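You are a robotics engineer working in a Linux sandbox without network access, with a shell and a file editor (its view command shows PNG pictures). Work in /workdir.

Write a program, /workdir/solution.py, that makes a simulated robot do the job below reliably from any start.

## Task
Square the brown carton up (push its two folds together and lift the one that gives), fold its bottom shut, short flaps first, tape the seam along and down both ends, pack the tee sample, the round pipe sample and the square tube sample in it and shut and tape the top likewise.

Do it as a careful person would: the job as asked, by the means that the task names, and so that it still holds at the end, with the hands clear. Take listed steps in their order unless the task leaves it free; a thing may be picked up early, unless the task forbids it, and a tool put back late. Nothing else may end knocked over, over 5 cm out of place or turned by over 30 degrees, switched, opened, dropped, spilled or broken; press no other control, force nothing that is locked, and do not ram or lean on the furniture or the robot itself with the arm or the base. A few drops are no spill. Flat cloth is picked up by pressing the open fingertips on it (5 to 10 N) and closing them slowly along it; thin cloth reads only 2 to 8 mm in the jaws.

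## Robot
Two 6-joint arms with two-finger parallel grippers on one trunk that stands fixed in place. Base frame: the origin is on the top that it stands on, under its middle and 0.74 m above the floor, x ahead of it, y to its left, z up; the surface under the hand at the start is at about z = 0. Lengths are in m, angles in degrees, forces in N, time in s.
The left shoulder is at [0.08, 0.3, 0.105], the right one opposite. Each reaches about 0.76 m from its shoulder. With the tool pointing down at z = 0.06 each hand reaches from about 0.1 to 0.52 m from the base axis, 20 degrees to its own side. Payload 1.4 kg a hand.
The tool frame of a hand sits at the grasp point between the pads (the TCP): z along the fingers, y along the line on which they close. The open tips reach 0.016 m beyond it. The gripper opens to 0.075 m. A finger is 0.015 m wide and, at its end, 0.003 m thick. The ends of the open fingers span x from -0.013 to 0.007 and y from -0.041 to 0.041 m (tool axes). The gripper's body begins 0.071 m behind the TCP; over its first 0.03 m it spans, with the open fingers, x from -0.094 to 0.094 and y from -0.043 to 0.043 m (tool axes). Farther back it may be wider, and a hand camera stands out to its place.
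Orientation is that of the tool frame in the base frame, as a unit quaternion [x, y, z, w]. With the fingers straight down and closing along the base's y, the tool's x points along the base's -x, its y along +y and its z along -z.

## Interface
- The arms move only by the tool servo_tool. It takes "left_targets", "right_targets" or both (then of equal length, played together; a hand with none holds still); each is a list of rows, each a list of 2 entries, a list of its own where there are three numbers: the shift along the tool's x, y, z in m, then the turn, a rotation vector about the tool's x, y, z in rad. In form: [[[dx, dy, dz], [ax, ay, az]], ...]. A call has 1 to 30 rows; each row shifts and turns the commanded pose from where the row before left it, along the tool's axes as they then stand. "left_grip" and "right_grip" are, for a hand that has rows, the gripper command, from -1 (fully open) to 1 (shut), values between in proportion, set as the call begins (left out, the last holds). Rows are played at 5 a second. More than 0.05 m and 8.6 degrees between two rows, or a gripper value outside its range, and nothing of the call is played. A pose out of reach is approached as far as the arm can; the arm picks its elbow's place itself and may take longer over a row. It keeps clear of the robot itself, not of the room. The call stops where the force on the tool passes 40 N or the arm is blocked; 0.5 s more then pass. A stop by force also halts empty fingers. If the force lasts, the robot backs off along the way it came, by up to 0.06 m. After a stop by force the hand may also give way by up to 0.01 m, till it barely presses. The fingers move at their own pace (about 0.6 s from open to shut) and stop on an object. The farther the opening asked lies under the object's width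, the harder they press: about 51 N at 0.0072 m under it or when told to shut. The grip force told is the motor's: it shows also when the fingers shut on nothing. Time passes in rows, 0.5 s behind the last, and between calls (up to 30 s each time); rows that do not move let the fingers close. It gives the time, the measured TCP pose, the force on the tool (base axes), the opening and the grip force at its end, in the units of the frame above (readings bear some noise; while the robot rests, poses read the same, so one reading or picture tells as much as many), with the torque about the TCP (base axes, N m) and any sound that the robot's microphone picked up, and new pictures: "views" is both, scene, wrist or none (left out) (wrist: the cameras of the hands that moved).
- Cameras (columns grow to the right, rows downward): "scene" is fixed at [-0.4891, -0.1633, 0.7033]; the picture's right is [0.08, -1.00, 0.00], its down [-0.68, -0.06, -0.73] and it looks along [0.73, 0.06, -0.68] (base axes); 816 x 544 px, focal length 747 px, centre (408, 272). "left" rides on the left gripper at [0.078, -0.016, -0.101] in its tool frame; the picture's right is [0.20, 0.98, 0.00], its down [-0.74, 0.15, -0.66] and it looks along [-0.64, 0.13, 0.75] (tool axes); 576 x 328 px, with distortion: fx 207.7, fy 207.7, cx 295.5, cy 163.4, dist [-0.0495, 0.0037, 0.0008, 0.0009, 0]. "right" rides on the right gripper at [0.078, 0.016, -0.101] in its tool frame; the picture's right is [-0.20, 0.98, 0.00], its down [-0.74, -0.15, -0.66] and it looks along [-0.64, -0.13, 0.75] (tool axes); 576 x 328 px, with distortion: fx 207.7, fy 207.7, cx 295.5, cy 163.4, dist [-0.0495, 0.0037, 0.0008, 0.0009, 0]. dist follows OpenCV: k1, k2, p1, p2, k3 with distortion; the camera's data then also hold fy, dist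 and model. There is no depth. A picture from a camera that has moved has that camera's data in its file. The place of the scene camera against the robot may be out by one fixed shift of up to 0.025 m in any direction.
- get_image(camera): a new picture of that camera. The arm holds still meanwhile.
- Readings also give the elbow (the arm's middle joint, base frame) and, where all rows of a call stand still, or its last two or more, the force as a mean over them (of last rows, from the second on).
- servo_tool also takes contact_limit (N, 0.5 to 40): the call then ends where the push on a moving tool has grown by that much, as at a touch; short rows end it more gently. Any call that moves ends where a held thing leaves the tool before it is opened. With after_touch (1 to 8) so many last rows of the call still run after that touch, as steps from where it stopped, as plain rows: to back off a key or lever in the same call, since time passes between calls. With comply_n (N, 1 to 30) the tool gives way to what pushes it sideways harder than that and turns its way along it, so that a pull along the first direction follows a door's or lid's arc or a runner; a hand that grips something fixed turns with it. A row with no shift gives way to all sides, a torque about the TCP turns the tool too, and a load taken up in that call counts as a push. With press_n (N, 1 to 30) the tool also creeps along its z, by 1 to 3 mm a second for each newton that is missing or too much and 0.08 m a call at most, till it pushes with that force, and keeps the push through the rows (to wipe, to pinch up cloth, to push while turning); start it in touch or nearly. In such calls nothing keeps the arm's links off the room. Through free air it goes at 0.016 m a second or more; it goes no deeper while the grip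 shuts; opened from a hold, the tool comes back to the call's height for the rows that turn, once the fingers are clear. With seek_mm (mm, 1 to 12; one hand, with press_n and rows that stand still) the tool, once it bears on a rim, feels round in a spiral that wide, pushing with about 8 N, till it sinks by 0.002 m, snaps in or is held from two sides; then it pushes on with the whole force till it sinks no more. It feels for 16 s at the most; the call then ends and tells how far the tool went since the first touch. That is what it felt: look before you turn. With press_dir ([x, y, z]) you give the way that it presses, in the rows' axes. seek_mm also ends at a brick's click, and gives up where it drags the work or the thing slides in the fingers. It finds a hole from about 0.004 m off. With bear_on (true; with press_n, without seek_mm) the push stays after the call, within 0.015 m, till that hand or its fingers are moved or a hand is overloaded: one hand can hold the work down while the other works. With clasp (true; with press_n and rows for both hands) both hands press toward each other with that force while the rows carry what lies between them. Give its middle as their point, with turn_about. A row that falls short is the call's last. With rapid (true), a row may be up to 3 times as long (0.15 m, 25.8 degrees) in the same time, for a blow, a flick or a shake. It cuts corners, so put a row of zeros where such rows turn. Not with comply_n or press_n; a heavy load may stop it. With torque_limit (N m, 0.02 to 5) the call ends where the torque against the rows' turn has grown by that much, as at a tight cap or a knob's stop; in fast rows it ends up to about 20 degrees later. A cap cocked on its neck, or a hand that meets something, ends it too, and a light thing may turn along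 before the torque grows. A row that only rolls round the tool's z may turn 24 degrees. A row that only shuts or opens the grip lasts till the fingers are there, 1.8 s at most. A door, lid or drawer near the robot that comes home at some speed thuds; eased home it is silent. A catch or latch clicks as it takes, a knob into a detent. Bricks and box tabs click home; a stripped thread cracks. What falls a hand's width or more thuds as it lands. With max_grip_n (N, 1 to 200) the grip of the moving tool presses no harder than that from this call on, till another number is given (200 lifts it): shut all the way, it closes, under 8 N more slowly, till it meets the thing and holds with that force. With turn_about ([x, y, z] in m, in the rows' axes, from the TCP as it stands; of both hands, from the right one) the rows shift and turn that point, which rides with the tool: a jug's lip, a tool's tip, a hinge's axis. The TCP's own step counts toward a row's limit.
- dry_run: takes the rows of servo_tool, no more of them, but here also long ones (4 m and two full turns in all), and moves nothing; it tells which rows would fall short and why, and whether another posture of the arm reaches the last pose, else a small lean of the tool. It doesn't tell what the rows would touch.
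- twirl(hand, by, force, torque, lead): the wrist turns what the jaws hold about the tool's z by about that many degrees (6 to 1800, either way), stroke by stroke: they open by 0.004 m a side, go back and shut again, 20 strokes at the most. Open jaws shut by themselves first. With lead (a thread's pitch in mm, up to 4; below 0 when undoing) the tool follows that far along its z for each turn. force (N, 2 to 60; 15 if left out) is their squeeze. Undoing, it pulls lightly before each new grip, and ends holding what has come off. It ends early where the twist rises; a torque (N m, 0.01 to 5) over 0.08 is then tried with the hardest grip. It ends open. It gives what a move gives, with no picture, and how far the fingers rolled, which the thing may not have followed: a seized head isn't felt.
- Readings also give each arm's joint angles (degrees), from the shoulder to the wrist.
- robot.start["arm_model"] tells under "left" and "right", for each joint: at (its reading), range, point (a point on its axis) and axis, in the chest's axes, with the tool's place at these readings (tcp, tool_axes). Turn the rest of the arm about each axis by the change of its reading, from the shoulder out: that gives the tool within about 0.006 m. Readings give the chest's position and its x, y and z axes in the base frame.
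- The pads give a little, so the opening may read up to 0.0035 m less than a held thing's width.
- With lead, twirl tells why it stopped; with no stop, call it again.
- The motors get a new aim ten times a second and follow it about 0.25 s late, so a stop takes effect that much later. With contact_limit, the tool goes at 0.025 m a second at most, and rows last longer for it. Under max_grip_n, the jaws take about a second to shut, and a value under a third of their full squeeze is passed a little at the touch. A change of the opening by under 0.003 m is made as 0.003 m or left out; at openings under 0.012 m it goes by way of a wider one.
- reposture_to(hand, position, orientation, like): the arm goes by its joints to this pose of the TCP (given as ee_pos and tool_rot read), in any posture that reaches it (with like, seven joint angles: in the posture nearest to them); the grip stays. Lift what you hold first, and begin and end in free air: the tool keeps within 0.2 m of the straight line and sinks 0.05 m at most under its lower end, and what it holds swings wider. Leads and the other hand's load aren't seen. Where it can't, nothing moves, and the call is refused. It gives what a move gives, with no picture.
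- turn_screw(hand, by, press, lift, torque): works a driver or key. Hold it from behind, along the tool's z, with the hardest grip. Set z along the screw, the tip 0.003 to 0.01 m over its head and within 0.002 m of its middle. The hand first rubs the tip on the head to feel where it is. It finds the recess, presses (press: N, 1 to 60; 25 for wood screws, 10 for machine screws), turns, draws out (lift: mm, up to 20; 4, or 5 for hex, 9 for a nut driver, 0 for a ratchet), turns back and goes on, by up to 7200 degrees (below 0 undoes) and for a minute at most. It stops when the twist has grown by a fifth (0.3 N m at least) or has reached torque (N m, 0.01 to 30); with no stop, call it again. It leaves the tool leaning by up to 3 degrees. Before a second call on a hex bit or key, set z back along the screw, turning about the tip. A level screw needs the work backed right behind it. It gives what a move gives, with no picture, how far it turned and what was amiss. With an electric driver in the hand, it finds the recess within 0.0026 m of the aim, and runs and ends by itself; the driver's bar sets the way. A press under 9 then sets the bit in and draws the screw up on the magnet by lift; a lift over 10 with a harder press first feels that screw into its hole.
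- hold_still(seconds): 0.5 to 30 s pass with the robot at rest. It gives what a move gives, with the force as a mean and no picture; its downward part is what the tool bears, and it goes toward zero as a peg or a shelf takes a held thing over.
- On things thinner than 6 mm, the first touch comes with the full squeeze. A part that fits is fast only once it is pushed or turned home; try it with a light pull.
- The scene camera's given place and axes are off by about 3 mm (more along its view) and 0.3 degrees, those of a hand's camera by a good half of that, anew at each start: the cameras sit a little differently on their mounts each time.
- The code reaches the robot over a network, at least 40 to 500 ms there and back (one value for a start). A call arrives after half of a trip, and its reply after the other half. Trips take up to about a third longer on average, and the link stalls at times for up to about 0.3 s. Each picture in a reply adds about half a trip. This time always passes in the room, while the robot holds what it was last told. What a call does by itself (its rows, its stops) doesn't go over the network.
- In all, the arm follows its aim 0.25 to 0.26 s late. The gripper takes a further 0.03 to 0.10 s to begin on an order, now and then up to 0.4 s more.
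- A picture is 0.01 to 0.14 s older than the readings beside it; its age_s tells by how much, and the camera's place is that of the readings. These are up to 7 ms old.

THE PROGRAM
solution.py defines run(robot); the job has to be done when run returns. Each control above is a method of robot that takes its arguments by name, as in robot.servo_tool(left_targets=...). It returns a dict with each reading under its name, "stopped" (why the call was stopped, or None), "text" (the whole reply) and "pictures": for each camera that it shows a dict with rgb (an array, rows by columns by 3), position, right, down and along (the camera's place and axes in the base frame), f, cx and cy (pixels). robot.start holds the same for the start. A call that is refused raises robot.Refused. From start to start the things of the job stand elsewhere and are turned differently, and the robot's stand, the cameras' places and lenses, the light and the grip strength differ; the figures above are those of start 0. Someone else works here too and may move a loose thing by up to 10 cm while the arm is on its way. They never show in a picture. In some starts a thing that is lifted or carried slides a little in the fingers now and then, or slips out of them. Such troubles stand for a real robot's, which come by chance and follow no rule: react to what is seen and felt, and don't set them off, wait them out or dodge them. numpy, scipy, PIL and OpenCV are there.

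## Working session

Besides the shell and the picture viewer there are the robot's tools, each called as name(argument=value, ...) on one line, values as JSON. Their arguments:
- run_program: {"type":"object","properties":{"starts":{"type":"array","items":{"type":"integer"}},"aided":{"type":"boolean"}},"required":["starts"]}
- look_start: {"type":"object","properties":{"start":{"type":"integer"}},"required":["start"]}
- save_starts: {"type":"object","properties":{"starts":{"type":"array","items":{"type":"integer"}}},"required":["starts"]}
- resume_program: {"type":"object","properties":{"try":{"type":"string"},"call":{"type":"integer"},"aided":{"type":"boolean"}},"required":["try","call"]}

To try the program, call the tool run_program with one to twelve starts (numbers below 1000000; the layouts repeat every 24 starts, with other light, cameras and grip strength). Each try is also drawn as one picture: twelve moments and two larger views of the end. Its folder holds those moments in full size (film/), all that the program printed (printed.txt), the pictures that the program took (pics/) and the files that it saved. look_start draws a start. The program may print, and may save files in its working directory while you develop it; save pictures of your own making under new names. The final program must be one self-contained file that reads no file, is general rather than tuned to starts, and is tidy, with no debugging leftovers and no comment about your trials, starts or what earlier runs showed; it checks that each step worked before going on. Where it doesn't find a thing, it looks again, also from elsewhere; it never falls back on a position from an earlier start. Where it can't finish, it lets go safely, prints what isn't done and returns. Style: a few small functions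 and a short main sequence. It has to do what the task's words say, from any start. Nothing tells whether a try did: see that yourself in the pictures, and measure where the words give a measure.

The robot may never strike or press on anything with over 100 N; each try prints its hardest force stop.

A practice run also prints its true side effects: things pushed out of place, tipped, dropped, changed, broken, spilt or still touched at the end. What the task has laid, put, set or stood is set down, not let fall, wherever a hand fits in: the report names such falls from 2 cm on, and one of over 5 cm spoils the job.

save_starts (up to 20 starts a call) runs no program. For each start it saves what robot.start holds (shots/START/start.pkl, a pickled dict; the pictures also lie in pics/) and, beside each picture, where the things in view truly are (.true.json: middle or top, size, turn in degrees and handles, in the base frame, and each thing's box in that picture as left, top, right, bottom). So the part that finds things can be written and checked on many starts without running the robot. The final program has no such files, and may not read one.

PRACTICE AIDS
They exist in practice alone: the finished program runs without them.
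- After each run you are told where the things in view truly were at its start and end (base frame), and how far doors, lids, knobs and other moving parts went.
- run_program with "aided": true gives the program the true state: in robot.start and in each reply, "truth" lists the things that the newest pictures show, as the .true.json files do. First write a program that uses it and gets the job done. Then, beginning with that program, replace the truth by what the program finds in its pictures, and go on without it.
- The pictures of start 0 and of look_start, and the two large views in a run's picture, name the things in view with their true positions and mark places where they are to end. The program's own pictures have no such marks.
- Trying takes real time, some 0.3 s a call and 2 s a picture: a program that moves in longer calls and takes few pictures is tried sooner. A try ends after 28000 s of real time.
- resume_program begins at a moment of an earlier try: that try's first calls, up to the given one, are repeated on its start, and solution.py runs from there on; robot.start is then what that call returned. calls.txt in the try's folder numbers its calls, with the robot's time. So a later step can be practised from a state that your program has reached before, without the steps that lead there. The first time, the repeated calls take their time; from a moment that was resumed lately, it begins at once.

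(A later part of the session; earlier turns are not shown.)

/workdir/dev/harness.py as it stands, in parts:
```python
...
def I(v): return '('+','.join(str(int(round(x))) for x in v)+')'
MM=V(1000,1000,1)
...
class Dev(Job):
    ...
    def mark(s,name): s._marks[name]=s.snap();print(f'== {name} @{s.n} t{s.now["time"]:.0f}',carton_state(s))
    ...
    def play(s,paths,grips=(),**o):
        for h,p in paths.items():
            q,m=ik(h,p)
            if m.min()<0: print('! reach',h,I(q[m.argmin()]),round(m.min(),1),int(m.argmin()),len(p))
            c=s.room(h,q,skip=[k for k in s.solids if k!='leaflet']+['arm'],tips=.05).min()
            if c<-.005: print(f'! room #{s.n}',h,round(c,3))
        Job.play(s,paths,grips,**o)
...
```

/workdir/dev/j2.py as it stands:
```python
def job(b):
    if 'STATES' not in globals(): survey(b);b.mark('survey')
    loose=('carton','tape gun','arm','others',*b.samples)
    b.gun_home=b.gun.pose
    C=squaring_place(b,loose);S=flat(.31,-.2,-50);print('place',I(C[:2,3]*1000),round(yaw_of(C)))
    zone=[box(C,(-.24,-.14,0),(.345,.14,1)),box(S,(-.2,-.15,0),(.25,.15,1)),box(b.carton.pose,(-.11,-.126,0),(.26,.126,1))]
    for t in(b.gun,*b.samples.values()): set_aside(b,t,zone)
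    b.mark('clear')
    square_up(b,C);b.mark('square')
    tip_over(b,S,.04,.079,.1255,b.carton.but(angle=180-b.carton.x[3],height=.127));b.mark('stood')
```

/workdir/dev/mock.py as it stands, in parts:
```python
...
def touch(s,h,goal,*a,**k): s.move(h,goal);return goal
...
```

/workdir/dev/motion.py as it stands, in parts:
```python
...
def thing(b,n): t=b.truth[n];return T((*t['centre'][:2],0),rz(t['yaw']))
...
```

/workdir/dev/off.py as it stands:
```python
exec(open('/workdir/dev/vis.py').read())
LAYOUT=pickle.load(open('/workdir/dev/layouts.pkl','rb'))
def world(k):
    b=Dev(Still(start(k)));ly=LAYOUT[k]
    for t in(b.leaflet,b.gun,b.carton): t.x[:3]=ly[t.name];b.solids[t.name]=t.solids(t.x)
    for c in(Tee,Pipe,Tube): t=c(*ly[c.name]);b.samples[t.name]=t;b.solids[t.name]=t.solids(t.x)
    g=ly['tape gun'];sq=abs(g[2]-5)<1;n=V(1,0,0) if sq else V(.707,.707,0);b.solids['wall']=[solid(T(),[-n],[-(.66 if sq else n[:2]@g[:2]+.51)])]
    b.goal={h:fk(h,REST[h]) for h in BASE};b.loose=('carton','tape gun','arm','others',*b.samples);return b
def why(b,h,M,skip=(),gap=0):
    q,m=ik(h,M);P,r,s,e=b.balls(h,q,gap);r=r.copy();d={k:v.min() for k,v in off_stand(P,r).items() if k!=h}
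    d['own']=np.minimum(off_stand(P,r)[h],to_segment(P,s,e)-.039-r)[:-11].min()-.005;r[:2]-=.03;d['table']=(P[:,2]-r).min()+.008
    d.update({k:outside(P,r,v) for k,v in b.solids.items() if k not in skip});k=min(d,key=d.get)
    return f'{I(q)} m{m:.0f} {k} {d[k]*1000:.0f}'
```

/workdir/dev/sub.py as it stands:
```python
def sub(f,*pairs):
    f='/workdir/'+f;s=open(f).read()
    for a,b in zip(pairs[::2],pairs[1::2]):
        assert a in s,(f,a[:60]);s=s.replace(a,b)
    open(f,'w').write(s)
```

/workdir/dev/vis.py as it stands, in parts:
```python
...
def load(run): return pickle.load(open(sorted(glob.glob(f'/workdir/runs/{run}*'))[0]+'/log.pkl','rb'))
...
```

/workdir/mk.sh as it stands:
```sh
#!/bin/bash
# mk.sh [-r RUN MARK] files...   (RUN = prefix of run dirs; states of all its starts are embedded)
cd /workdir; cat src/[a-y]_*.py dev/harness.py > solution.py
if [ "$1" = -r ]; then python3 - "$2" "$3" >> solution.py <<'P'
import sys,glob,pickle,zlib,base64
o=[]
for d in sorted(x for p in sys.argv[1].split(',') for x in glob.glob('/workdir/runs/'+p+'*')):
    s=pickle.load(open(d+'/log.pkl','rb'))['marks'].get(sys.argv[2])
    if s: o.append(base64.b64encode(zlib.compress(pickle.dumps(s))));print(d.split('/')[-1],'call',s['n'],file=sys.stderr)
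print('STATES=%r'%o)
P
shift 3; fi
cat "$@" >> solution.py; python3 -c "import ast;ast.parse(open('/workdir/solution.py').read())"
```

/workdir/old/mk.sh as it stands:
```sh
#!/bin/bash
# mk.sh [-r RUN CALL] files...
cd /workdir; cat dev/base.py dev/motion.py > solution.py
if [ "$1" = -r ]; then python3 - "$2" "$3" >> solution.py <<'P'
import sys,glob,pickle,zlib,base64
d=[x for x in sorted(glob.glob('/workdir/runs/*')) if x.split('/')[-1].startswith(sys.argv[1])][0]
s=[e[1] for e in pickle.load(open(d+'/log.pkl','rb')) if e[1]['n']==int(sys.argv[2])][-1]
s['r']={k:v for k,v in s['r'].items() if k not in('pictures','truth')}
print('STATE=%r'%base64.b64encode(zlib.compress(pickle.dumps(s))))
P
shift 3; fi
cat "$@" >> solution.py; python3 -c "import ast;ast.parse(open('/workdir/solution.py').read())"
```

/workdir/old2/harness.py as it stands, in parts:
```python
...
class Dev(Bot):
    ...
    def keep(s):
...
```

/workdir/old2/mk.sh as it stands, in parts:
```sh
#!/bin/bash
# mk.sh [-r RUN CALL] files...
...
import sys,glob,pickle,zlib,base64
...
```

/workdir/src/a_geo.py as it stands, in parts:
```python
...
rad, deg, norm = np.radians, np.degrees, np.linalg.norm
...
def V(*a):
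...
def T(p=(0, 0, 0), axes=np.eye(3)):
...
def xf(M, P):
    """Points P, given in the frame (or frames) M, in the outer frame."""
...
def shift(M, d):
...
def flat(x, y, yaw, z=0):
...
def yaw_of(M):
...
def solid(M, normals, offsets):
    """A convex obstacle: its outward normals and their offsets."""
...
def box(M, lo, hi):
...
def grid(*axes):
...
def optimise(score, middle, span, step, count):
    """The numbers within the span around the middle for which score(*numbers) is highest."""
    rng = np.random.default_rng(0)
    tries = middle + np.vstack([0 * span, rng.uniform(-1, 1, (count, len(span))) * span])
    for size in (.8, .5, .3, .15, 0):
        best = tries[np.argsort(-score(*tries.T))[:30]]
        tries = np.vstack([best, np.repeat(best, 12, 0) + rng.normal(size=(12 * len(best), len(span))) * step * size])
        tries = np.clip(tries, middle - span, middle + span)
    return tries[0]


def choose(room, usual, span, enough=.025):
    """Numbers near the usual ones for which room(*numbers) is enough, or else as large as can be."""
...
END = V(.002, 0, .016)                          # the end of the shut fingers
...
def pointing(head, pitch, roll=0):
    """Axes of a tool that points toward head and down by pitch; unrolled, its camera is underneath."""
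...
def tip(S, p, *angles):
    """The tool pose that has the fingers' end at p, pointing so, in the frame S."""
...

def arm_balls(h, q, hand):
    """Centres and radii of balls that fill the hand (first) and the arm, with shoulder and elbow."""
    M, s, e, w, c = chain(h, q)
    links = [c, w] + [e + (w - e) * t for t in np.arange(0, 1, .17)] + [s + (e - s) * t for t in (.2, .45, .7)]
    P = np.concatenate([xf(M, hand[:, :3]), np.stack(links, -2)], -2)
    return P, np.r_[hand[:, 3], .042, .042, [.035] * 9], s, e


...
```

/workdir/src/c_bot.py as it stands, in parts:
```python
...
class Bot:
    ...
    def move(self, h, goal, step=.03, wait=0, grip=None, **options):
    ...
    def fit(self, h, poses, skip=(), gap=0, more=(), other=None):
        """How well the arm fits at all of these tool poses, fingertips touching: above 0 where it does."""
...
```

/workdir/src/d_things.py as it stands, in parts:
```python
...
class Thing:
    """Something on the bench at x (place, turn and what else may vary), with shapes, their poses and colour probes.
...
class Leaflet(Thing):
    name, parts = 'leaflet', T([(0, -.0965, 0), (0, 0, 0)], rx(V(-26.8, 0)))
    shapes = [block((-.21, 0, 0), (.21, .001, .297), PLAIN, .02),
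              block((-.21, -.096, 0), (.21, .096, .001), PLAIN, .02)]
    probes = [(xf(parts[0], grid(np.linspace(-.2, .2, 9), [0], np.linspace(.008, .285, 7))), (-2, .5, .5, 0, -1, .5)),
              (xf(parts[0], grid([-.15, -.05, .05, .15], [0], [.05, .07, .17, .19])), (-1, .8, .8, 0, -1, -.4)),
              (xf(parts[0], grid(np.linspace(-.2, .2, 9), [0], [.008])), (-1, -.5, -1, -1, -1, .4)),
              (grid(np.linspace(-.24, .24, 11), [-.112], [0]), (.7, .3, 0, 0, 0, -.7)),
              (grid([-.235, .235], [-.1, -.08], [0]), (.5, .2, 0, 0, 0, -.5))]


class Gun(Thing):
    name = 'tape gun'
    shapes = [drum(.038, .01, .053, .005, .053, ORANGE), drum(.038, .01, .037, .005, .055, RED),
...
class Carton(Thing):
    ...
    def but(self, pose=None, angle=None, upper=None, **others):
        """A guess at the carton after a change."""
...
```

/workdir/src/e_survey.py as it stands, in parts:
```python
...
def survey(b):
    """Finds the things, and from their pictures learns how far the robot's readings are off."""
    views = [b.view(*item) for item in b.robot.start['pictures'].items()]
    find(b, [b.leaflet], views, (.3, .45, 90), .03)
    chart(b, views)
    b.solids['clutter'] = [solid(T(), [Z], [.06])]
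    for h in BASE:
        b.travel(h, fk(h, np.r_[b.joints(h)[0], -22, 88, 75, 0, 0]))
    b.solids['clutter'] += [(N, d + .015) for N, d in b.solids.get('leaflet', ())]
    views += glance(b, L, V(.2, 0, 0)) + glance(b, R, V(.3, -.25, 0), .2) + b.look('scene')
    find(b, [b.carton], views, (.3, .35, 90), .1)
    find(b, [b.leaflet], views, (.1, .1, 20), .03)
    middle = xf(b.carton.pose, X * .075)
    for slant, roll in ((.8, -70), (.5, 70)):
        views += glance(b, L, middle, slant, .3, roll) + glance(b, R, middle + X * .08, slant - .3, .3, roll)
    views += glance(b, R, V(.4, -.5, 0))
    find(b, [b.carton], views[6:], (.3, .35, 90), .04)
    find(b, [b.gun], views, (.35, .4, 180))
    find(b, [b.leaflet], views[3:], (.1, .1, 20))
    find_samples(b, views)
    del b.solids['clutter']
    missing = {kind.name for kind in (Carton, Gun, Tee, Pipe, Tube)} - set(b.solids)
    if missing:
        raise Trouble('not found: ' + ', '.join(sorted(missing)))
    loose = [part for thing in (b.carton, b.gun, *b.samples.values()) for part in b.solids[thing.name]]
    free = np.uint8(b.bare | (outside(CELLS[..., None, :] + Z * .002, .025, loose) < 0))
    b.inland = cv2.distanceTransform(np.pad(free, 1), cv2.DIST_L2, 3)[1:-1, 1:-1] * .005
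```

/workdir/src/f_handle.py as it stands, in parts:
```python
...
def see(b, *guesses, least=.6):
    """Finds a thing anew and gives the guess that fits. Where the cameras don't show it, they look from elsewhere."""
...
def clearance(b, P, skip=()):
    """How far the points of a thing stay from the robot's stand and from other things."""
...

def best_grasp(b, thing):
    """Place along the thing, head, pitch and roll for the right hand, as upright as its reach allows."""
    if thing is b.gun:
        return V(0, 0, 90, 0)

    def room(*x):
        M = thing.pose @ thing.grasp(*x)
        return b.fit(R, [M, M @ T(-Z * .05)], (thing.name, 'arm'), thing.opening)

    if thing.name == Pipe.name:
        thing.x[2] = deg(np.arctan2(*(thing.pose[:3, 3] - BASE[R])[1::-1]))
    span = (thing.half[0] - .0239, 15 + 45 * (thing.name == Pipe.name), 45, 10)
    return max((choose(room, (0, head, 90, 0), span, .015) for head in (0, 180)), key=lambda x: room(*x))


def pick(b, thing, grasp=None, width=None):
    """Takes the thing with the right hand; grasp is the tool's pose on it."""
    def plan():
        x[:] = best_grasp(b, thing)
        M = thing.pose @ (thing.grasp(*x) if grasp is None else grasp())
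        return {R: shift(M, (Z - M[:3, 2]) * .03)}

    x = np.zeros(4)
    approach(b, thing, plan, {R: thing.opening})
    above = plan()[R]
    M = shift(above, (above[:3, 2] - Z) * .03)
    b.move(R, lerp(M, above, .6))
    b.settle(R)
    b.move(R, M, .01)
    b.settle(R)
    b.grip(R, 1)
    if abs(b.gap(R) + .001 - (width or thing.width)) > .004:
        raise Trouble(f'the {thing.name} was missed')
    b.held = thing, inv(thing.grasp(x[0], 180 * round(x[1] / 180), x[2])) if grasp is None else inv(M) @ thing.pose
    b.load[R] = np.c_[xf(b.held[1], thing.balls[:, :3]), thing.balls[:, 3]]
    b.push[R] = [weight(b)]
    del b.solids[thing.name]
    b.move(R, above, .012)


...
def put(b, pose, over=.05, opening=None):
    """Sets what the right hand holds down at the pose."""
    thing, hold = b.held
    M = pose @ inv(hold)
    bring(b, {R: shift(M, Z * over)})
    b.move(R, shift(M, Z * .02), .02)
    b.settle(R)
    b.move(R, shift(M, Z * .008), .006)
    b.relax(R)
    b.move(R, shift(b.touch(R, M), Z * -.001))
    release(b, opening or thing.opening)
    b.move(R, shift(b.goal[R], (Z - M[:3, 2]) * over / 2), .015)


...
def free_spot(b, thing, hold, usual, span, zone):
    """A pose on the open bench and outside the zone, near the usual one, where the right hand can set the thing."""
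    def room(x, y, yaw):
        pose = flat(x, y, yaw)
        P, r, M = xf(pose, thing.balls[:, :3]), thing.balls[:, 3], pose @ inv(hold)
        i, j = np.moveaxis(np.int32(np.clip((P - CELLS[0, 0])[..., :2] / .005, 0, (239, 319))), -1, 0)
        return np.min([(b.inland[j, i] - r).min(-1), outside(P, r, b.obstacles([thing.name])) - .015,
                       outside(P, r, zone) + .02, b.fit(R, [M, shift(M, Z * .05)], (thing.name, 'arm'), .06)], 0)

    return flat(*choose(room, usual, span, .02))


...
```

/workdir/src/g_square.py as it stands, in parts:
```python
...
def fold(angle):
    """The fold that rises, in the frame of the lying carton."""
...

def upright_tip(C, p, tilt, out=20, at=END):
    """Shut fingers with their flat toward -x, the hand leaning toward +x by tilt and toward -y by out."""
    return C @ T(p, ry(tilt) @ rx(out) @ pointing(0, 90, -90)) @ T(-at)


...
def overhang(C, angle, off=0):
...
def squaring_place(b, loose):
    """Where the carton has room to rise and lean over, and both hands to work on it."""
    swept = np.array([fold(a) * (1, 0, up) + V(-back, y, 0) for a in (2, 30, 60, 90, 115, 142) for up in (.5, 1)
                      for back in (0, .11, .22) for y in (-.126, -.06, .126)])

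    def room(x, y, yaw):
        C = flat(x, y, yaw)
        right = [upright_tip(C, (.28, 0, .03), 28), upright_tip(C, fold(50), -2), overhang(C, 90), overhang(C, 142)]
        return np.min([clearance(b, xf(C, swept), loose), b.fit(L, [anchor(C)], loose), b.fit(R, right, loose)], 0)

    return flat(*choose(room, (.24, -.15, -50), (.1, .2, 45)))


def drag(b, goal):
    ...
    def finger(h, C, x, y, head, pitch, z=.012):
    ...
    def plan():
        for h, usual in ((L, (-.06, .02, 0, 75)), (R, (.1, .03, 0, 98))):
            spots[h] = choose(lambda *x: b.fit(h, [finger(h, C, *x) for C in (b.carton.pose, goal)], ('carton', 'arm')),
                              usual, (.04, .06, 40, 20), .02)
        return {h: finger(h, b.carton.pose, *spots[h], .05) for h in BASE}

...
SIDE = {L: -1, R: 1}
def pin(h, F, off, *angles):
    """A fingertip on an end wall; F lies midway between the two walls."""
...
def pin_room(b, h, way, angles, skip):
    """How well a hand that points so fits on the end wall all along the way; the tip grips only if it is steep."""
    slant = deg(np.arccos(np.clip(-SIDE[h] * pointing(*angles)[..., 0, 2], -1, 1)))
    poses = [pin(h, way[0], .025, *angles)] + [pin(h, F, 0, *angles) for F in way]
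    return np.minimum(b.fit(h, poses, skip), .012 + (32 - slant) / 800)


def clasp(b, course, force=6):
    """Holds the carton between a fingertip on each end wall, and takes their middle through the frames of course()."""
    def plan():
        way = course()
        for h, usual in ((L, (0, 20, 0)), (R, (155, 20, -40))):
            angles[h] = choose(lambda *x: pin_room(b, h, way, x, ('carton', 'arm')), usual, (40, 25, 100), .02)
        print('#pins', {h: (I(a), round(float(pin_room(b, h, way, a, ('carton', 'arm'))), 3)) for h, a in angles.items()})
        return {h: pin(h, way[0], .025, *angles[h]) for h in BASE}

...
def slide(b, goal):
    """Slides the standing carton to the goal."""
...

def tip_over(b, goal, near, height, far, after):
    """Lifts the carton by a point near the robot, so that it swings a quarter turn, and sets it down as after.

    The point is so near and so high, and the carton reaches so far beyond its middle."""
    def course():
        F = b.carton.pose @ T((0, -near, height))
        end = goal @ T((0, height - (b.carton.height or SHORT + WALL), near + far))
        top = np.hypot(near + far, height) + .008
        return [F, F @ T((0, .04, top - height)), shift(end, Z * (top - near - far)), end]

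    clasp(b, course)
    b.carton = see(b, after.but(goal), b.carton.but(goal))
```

```bash
cd /workdir; python3 - <<'E'
exec(open('/workdir/dev/sub.py').read())
sub('src/d_things.py','''              (grid([-.235, .235], [-.1, -.08], [0]), (.5, .2, 0, 0, 0, -.5))]
''','''              (grid([-.235, .235], [-.1, -.08], [0]), (.5, .2, 0, 0, 0, -.5))]

    def solids(self, x):
        return [solid(flat(*x), [X, -X, Z, (0, -.893, .451), (0, .977, .214), -Y], [.21, .21, .266, .087, .094, .097])]
''')
sub('src/e_survey.py',"""    b.solids['clutter'] = [solid(T(), [Z], [.06])]
""","""    b.solids.update(clutter=[solid(T(), [Z], [.06])], leaflet=Thing.solids(b.leaflet, b.leaflet.x))
""","""    b.solids['clutter'] += [(N, d + .015) for N, d in b.solids.get('leaflet', ())]
""","""    b.solids['clutter'] += [(N, d + .015) for N, d in b.leaflet.solids(b.leaflet.x)]
""")
sub('src/a_geo.py','''def arm_balls(''','''def skim(h, axes, normal):
    """By how many degrees the shut hand stands off a face with this normal that its fingertips touch."""
    k = .016 if h == R else -.016
    corners = np.vstack([grid([.007, -.06], [-.027, .027], [-.052]), grid([-.094], [-.043, .043], [-.065]),
                         grid([.1], [k - .022, k + .022], [-.1])]) - END
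    return deg(np.arcsin(((corners / norm(corners, axis=1)[:, None]) @ np.swapaxes(axes, -1, -2) @ normal).min(-1)))


def arm_balls(''')
sub('src/g_square.py','''    """How well a hand that points so fits on the end wall all along the way; the tip grips only if it is steep."""
    slant = deg(np.arccos(np.clip(-SIDE[h] * pointing(*angles)[..., 0, 2], -1, 1)))
''','''    """How well a hand that points so fits on the end wall all along the way, with only its tip touching."""
''',".012 + (32 - slant) / 800)","skim(h, pointing(*angles), X * SIDE[h]) / 800)")
E
cat > /tmp/t.py <<'E'
exec(open('/workdir/dev/off.py').read())
swept = np.array([fold(a) * (1, 0, up) + V(-back, y, 0) for a in (2, 30, 60, 90, 115, 142) for up in (.5, 1) for back in (0, .11, .22) for y in (-.126, -.06, .126)])
lying=grid(np.linspace(-.114,.114,7),[-.126,.126],[0,.08,.158])
for k in(0,2,12,16,19,22,10):
    b=world(k);C=squaring_place(b,b.loose)
    def course(C): return [C@T((0,-.04,.079)),C@T((0,0,.19))]
    def room(x,y,yaw,*a): 
        C=flat(x,y,yaw);return np.minimum(clearance(b,xf(C,lying),b.loose),pin_room(b,R,course(C),a,b.loose))
    a=choose(lambda *x: pin_room(b, R, course(C), x, b.loose), (135,20,0), (50, 40, 180), .02)
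    print(k,I(C[:2,3]*1000),round(yaw_of(C)),int(1000*clearance(b,xf(C,swept),b.loose)),I(a),int(skim(R,pointing(*a),X)),why(b,R,pin(R,course(C)[1],0,*a),b.loose),end='  || ')
    x=choose(room,(*C[:2,3],yaw_of(C),135,20,0),(.1,.15,40,50,40,180),.02);C=flat(*x[:3]);a=x[3:]
    print(I(x[:2]*1000),I(x[2:]),int(1000*room(*x)),int(skim(R,pointing(*a),X)),why(b,R,pin(R,course(C)[1],0,*a),b.loose))
E
python3 /tmp/t.py
```

```text
0 (253,-212) -66 8 (118,28,22) 0 (-40,-11,109,85,-62,-72) m3 own 82  || (338,-309) (-105,136,23,180) 21 17 (-68,0,123,77,-66,69) m11 own 113
2 (232,-185) -52 0 (117,35,21) -1 (-25,-9,104,85,-55,-70) m3 own 95  || (326,-268) (-90,127,20,178) 15 12 (-59,-1,126,72,-70,70) m16 own 114
12 (260,-213) -71 14 (119,26,20) 2 (-43,-14,113,82,-64,-72) m6 own 76  || (354,-283) (-111,142,18,38) 20 16 (-57,-10,116,68,-72,-46) m16 own 73
16 (236,-183) -55 3 (118,32,23) 0 (-27,-10,107,84,-58,-68) m4 own 87  || (302,-292) (-78,119,24,180) 4 4 (-61,7,115,83,-64,62) m5 own 124
19 (226,-205) -52 -13 (114,40,21) -3 (-27,-10,102,87,-50,-68) m1 own 97  || (280,-355) (-88,114,26,-180) 0 0 (-77,5,115,84,-61,63) m4 own 121
22 (232,-174) -79 -8 (133,40,21) -2 (-32,-23,112,87,-50,-63) m1 own 56  || (244,-24) (-105,151,37,59) 16 14 (26,-52,133,48,-15,47) m36 table 110
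10 (189,8) -75 0 (159,22,117) 17 (6,-27,138,43,-65,55) m23 own 110  || (204,65) (-57,144,15,22) 22 17 (25,-21,134,6,-59,-3) m29 own 120
```

```bash
cd /workdir; cat > /tmp/t.py <<'E'
exec(open('/workdir/dev/off.py').read())
def sw(A): return np.array([fold(a) * (1, 0, up) + V(-back, y, 0) for a in A for up in (.5, 1) for back in (0, .055,.11,.165, .22) for y in (-.126, -.06, .126)])
s1,s2=sw((2,20,45,70,90)),sw((40,65,90,115,142))
for k in(0,2,12,13,16,20,19,23,22,10,11):
    b=world(k);o=f'{k}'
    def r1(x,y,yaw,out=20,hd=-18):
        C=flat(x,y,yaw);return np.min([clearance(b,xf(C,s1),b.loose),b.fit(L,[tip(C,(-.117,0,0),hd,52,-90)],b.loose),b.fit(R,[upright_tip(C,(.28,0,.03),28,out),upright_tip(C,fold(50),-2,out),upright_tip(C,fold(90),-3,out)],b.loose)],0)
    def r2(x,y,yaw,out=20,hd=-18):
        C=flat(x,y,yaw);return np.min([clearance(b,xf(C,s2),b.loose),b.fit(L,[tip(C,(-.117,0,0),hd,52,-90)],b.loose),b.fit(R,[overhang(C,90),overhang(C,142)],b.loose)],0)
    for f in(r1,r2,lambda *x:np.minimum(r1(*x),r2(*x))):
        x=choose(f,(.25,-.17,-55,20,-12),(.13,.2,45,18,18),.02);o+=f' | {I(x[:2]*1000)}{I(x[2:])} {f(*x)*1000:.0f}'
    print(o)
E
python3 /tmp/t.py
```

```text
0 | (234,-156)(-56,21,-10) 19 | (280,-185)(-51,20,-13) 21 | (264,-185)(-53,34,-6) 20
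2 | (250,-180)(-48,38,-13) 20 | (278,-195)(-41,18,-13) 18 | (239,-166)(-39,38,-19) 13
12 | (259,-148)(-58,21,-11) 20 | (270,-193)(-55,20,-10) 23 | (270,-210)(-66,29,-4) 20
13 | (280,-255)(-73,32,-13) 21 | (310,-251)(-50,14,-13) 20 | (283,-325)(-91,33,-14) 21
16 | (282,-336)(-92,34,-13) 21 | (273,-196)(-41,21,-14) 16 | (248,-188)(-48,37,-14) 10
20 | (285,-270)(-75,35,-23) 20 | (321,-304)(-59,19,-13) 20 | (279,-313)(-89,29,-2) 12
19 | (262,-370)(-94,34,-15) 0 | (376,-370)(-20,15,-30) 17 | (216,-193)(-53,21,-10) -14
23 | (259,-249)(-64,34,-3) -1 | (380,-370)(-21,23,-28) 19 | (255,-243)(-59,28,-15) -6
22 | (261,-307)(-83,24,-2) -1 | (190,30)(-68,16,-10) 3 | (258,-302)(-83,22,-8) -7
10 | (216,30)(-83,10,-5) 7 | (212,-18)(-75,16,-9) 10 | (190,16)(-75,17,-23) 0
11 | (196,30)(-76,13,0) 11 | (279,30)(-44,17,-17) 17 | (203,-1)(-77,24,-13) 2
```

```bash
cd /workdir; python3 - <<'E'
exec(open('/workdir/dev/sub.py').read())
sub('src/a_geo.py',"for size in (.8, .5, .3, .15, 0):","for size in (.8, .55, .35, .2, .1, 0):")
sub('src/g_square.py','out=20, at=END','out=28, at=END',"for back in (0, .11, .22) for y","for back in np.linspace(0, .22, 5) for y","(.24, -.15, -50), (.1, .2, 45))","(.25, -.17, -55), (.1, .2, 45), .015)",
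"(155, 20, -40))","(135, 25, 0))","usual, (40, 25, 100), .02)","usual, (45, 40, 180), .02)")
s=open('src/g_square.py').read()
s=s[:s.index('def tip_over')]+'''def turning_place(b, loose):
    """Where the lying carton has room, and the hands can lift it by its end walls."""
    def room(x, y, yaw, *angles):
        C = flat(x, y, yaw)
        way = [C @ T((0, -.025, .065)), C @ T((0, .015, .172))]
        return np.min([clearance(b, xf(C, grid(np.linspace(-.114, .114, 7), (-.126, .126), (0, .08, .16))), loose),
                       pin_room(b, L, way, (0, 20, 0), loose), pin_room(b, R, way, angles, loose)], 0)

    return flat(*choose(room, (.27, -.2, -65, 130, 25, 0), (.12, .25, 45, 45, 40, 180), .01)[:3])


def swing(b, place, before, after, lift, guesses):
    """Lifts the carton by a point beside its centre, so that it swings over, and sets it down the other way up.

    before and after tell where that point is across the carton and over the bench."""
    def course():
        F, end = place @ T((0, *before)), place @ T((0, .04, 0)) @ T((0, *after))
        return [b.carton.pose @ T((0, *before)), F, place @ T((0, before[0] + .04, lift)), end]

    clasp(b, course)
    b.carton = see(b, *[guess.but(place @ T((0, .04, 0))) for guess in guesses], b.carton.but(place))
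'''
open('src/g_square.py','w').write(s)
sub('dev/j2.py',"    zone=[","    P=turning_place(b,loose);print('turn',I(P[:2,3]*1000),round(yaw_of(P)))\n    zone=[box(P,(-.2,-.15,0),(.2,.17,1)),",
"    tip_over(b,S,.04,.079,.1255,b.carton.but(angle=180-b.carton.x[3],height=.127));b.mark('stood')","    swing(b,P,(-.025,.065),(-.014,.1505),.172,[b.carton.but(angle=180-b.carton.x[3],height=.127)]);b.mark('stood')\n    slide(b,S);b.mark('station')")
sub('dev/harness.py',"            c=s.room(h,q,skip=[k for k in s.solids if k!='leaflet']+['arm'],tips=.05).min()\n","            keep=s.load[h];s.load[h]=keep[:0];c=s.room(h,q,skip=[k for k in s.solids if k not in('leaflet','wall')]+['arm'],tips=.05).min();s.load[h]=keep\n")
E
./mk.sh dev/j2.py; python3 dev/mock.py 0,12,4,13,2 & python3 dev/mock.py 1,16,17,20,9; wait
```

```text
START 1 14s
  ! room #0 left -0.02
  place (257,-190) -56
  turn (243,-147) -59
START 16 3s
  ! room #0 left -0.022
  place (239,-184) -49
  turn (294,-295) -82
  TROUBLE the right hand cannot reach there ['job:1483', 'set_aside:1158', 'pick:1099', 'approach:1061', 'bring:1040']
START 17 6s
  place (258,-204) -60
  turn (268,-168) -62
  TROUBLE the right hand cannot reach there ['job:1483', 'set_aside:1159', 'put:1125', 'bring:1040']
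START 20 5s
  ! room #0 left -0.014
  place (273,-303) -84
  turn (285,-237) -69
  TROUBLE the left hand cannot reach there ['job:1485', 'square_up:1290', 'drag:1214', 'approach:1061', 'bring:1040']
START 9 7s
  ! room #0 left -0.02
  place (281,-286) -82
  turn (272,-214) -78
  ! reach left (-60,68,14,80,5,-74) -2.2 1 2
  TROUBLE reach left ['job:1485', 'square_up:1290', 'drag:1221', 'moves:592', 'play:1415', 'play:563']
START 0 12s
  place (248,-188) -55
  turn (259,-206) -70
START 12 5s
  ! room #0 left -0.014
  place (259,-199) -59
  turn (212,-123) -62
  TROUBLE the right hand cannot reach there ['job:1483', 'set_aside:1159', 'put:1125', 'bring:1040']
START 4 12s
  place (259,-192) -57
  turn (259,-206) -70
START 13 7s
  ! room #0 left -0.021
  place (279,-307) -89
  turn (307,-254) -74
  ! reach left (-60,71,14,74,29,-37) -4.7 1 2
  TROUBLE reach left ['job:1485', 'square_up:1290', 'drag:1221', 'moves:592', 'play:1415', 'play:563']
START 2 15s
  ! room #0 left -0.013
  place (238,-182) -47
  turn (315,-266) -77
```

```bash
cd /workdir; python3 - <<'E'
exec(open('/workdir/dev/sub.py').read())
sub('src/g_square.py',"usual, (.04, .06, 40, 20), .02)","usual, (.04, .06, 40, 23), .02)","[finger(h, C, *x) for C in (b.carton.pose, goal)], ('carton', 'arm')),","[finger(h, C, *x, z) for C in (b.carton.pose, goal) for z in (.01, .05)],\n                                               ('carton', 'arm')),")
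sub('src/f_handle.py',"b.fit(R, [M, M @ T(-Z * .05)], (thing.name, 'arm'), thing.opening)","b.fit(R, [M, backed(M)], (thing.name, 'arm'), thing.opening)",
'def best_grasp','''def backed(M, by=.03):
    """The tool pose from which to go to M."""
    return shift(M, (Z - M[..., :3, 2]) * by)


def best_grasp''',"return {R: shift(M, (Z - M[:3, 2]) * .03)}","return {R: backed(M)}","M = shift(above, (above[:3, 2] - Z) * .03)","M = backed(above, -.03)",
"b.move(R, shift(b.goal[R], (Z - M[:3, 2]) * over / 2), .015)","b.move(R, backed(b.goal[R], over / 2), .015)","(b.inland[j, i] - r).min(-1)","(b.inland[j, i] - r)[..., :4].min(-1)",
"    return flat(*choose(room, usual, span, .02))","    x = choose(room, usual, span, .015)\n    print('spot', thing.name, I(x * MM), round(float(room(*x)), 3))\n    return flat(*x)")
E
./mk.sh dev/j2.py; python3 dev/mock.py 0,12,4,13,2 & python3 dev/mock.py 1,16,17,20,9; wait
```

```text
START 1 14s
  ! room #0 left -0.02
  place (257,-190) -56
  turn (243,-147) -59
  spot tee sample (558,-350,117) -0.002
  spot round pipe sample (217,79,27) -0.001
START 16 3s
  ! room #0 left -0.022
  place (239,-184) -49
  turn (294,-295) -82
  TROUBLE the right hand cannot reach there ['job:1491', 'set_aside:1165', 'pick:1104', 'approach:1061', 'bring:1040']
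START 17 5s
  place (258,-204) -60
  turn (268,-168) -62
  spot tape gun (496,-511,49) -0.021
  TROUBLE the right hand cannot reach there ['job:1491', 'set_aside:1166', 'put:1130', 'bring:1040']
START 20 3s
  ! room #0 left -0.014
  place (273,-303) -84
  turn (285,-237) -69
  spot tape gun (491,-424,52) -0.021
  TROUBLE the left hand cannot reach there ['job:1493', 'square_up:1298', 'drag:1222', 'approach:1061', 'bring:1040']
START 9 12s
  ! room #0 left -0.02
  place (281,-286) -82
  turn (272,-214) -78
  spot tape gun (459,-532,51) -0.021
START 0 12s
  place (248,-188) -55
  turn (259,-206) -70
  spot tape gun (460,-504,48) -0.021
START 12 11s
  ! room #0 left -0.014
  place (259,-199) -59
  turn (212,-123) -62
  spot tape gun (486,-509,49) -0.021
START 4 12s
  place (259,-192) -57
  turn (259,-206) -70
  spot tape gun (472,-510,49) -0.021
  spot round pipe sample (171,47,34) -0.001
START 13 12s
  ! room #0 left -0.021
  place (279,-307) -89
  turn (307,-254) -74
  spot tape gun (465,-511,52) -0.021
  spot tee sample (560,-245,-31) -0.002
START 2 16s
  ! room #0 left -0.013
  place (238,-182) -47
  turn (315,-266) -77
  spot tape gun (464,-486,49) -0.021
  spot round pipe sample (561,-253,1) -0.001
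```

```bash
cd /workdir && ls && ls src dev && wc -l src/*.py && cat mk.sh
```

```text
dev
mk.sh
old
old2
pics
runs
shots
solution.py
src
start0
viz
dev:
base.py
cal.py
cal2.py
cal3.py
cart.py
col.pkl
crop.py
fitcol.py
fitcol2.py
gun.py
gun2.py
gunhist.py
gunplan.py
harness.py
hist.py
j1.py
j2.py
kin.py
last.py
layouts.pkl
lib.py
mock.py
mock_more.py
mont.py
motion.py
off.py
p1.py
p10.py
p11.py
p12.py
p13.py
p14.py
p15.py
p16.py
p17.py
p18.py
p19.py
p2.py
p20.py
p21.py
p22.py
p23.py
p24.py
p25.py
p26.py
p27.py
p28.py
p29.py
p3.py
p30.py
p31.py
p32.py
p4.py
p5.py
p6.py
p7.py
p8.py
p9.py
pr.sh
rect.py
sub.py
t.py
t1.py
tools.py
up.py
vis.py

src:
a_geo.py
b_see.py
c_bot.py
d_things.py
e_survey.py
f_handle.py
g_square.py
  267 src/a_geo.py
  200 src/b_see.py
  266 src/c_bot.py
  159 src/d_things.py
  119 src/e_survey.py
  156 src/f_handle.py
  211 src/g_square.py
 1378 total
#!/bin/bash
# mk.sh [-r RUN MARK] files...   (RUN = prefix of run dirs; states of all its starts are embedded)
cd /workdir; cat src/[a-y]_*.py dev/harness.py > solution.py
if [ "$1" = -r ]; then python3 - "$2" "$3" >> solution.py <<'P'
import sys,glob,pickle,zlib,base64
o=[]
for d in sorted(x for p in sys.argv[1].split(',') for x in glob.glob('/workdir/runs/'+p+'*')):
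    s=pickle.load(open(d+'/log.pkl','rb'))['marks'].get(sys.argv[2])
    if s: o.append(base64.b64encode(zlib.compress(pickle.dumps(s))));print(d.split('/')[-1],'call',s['n'],file=sys.stderr)
print('STATES=%r'%o)
P
shift 3; fi
cat "$@" >> solution.py; python3 -c "import ast;ast.parse(open('/workdir/solution.py').read())"
```

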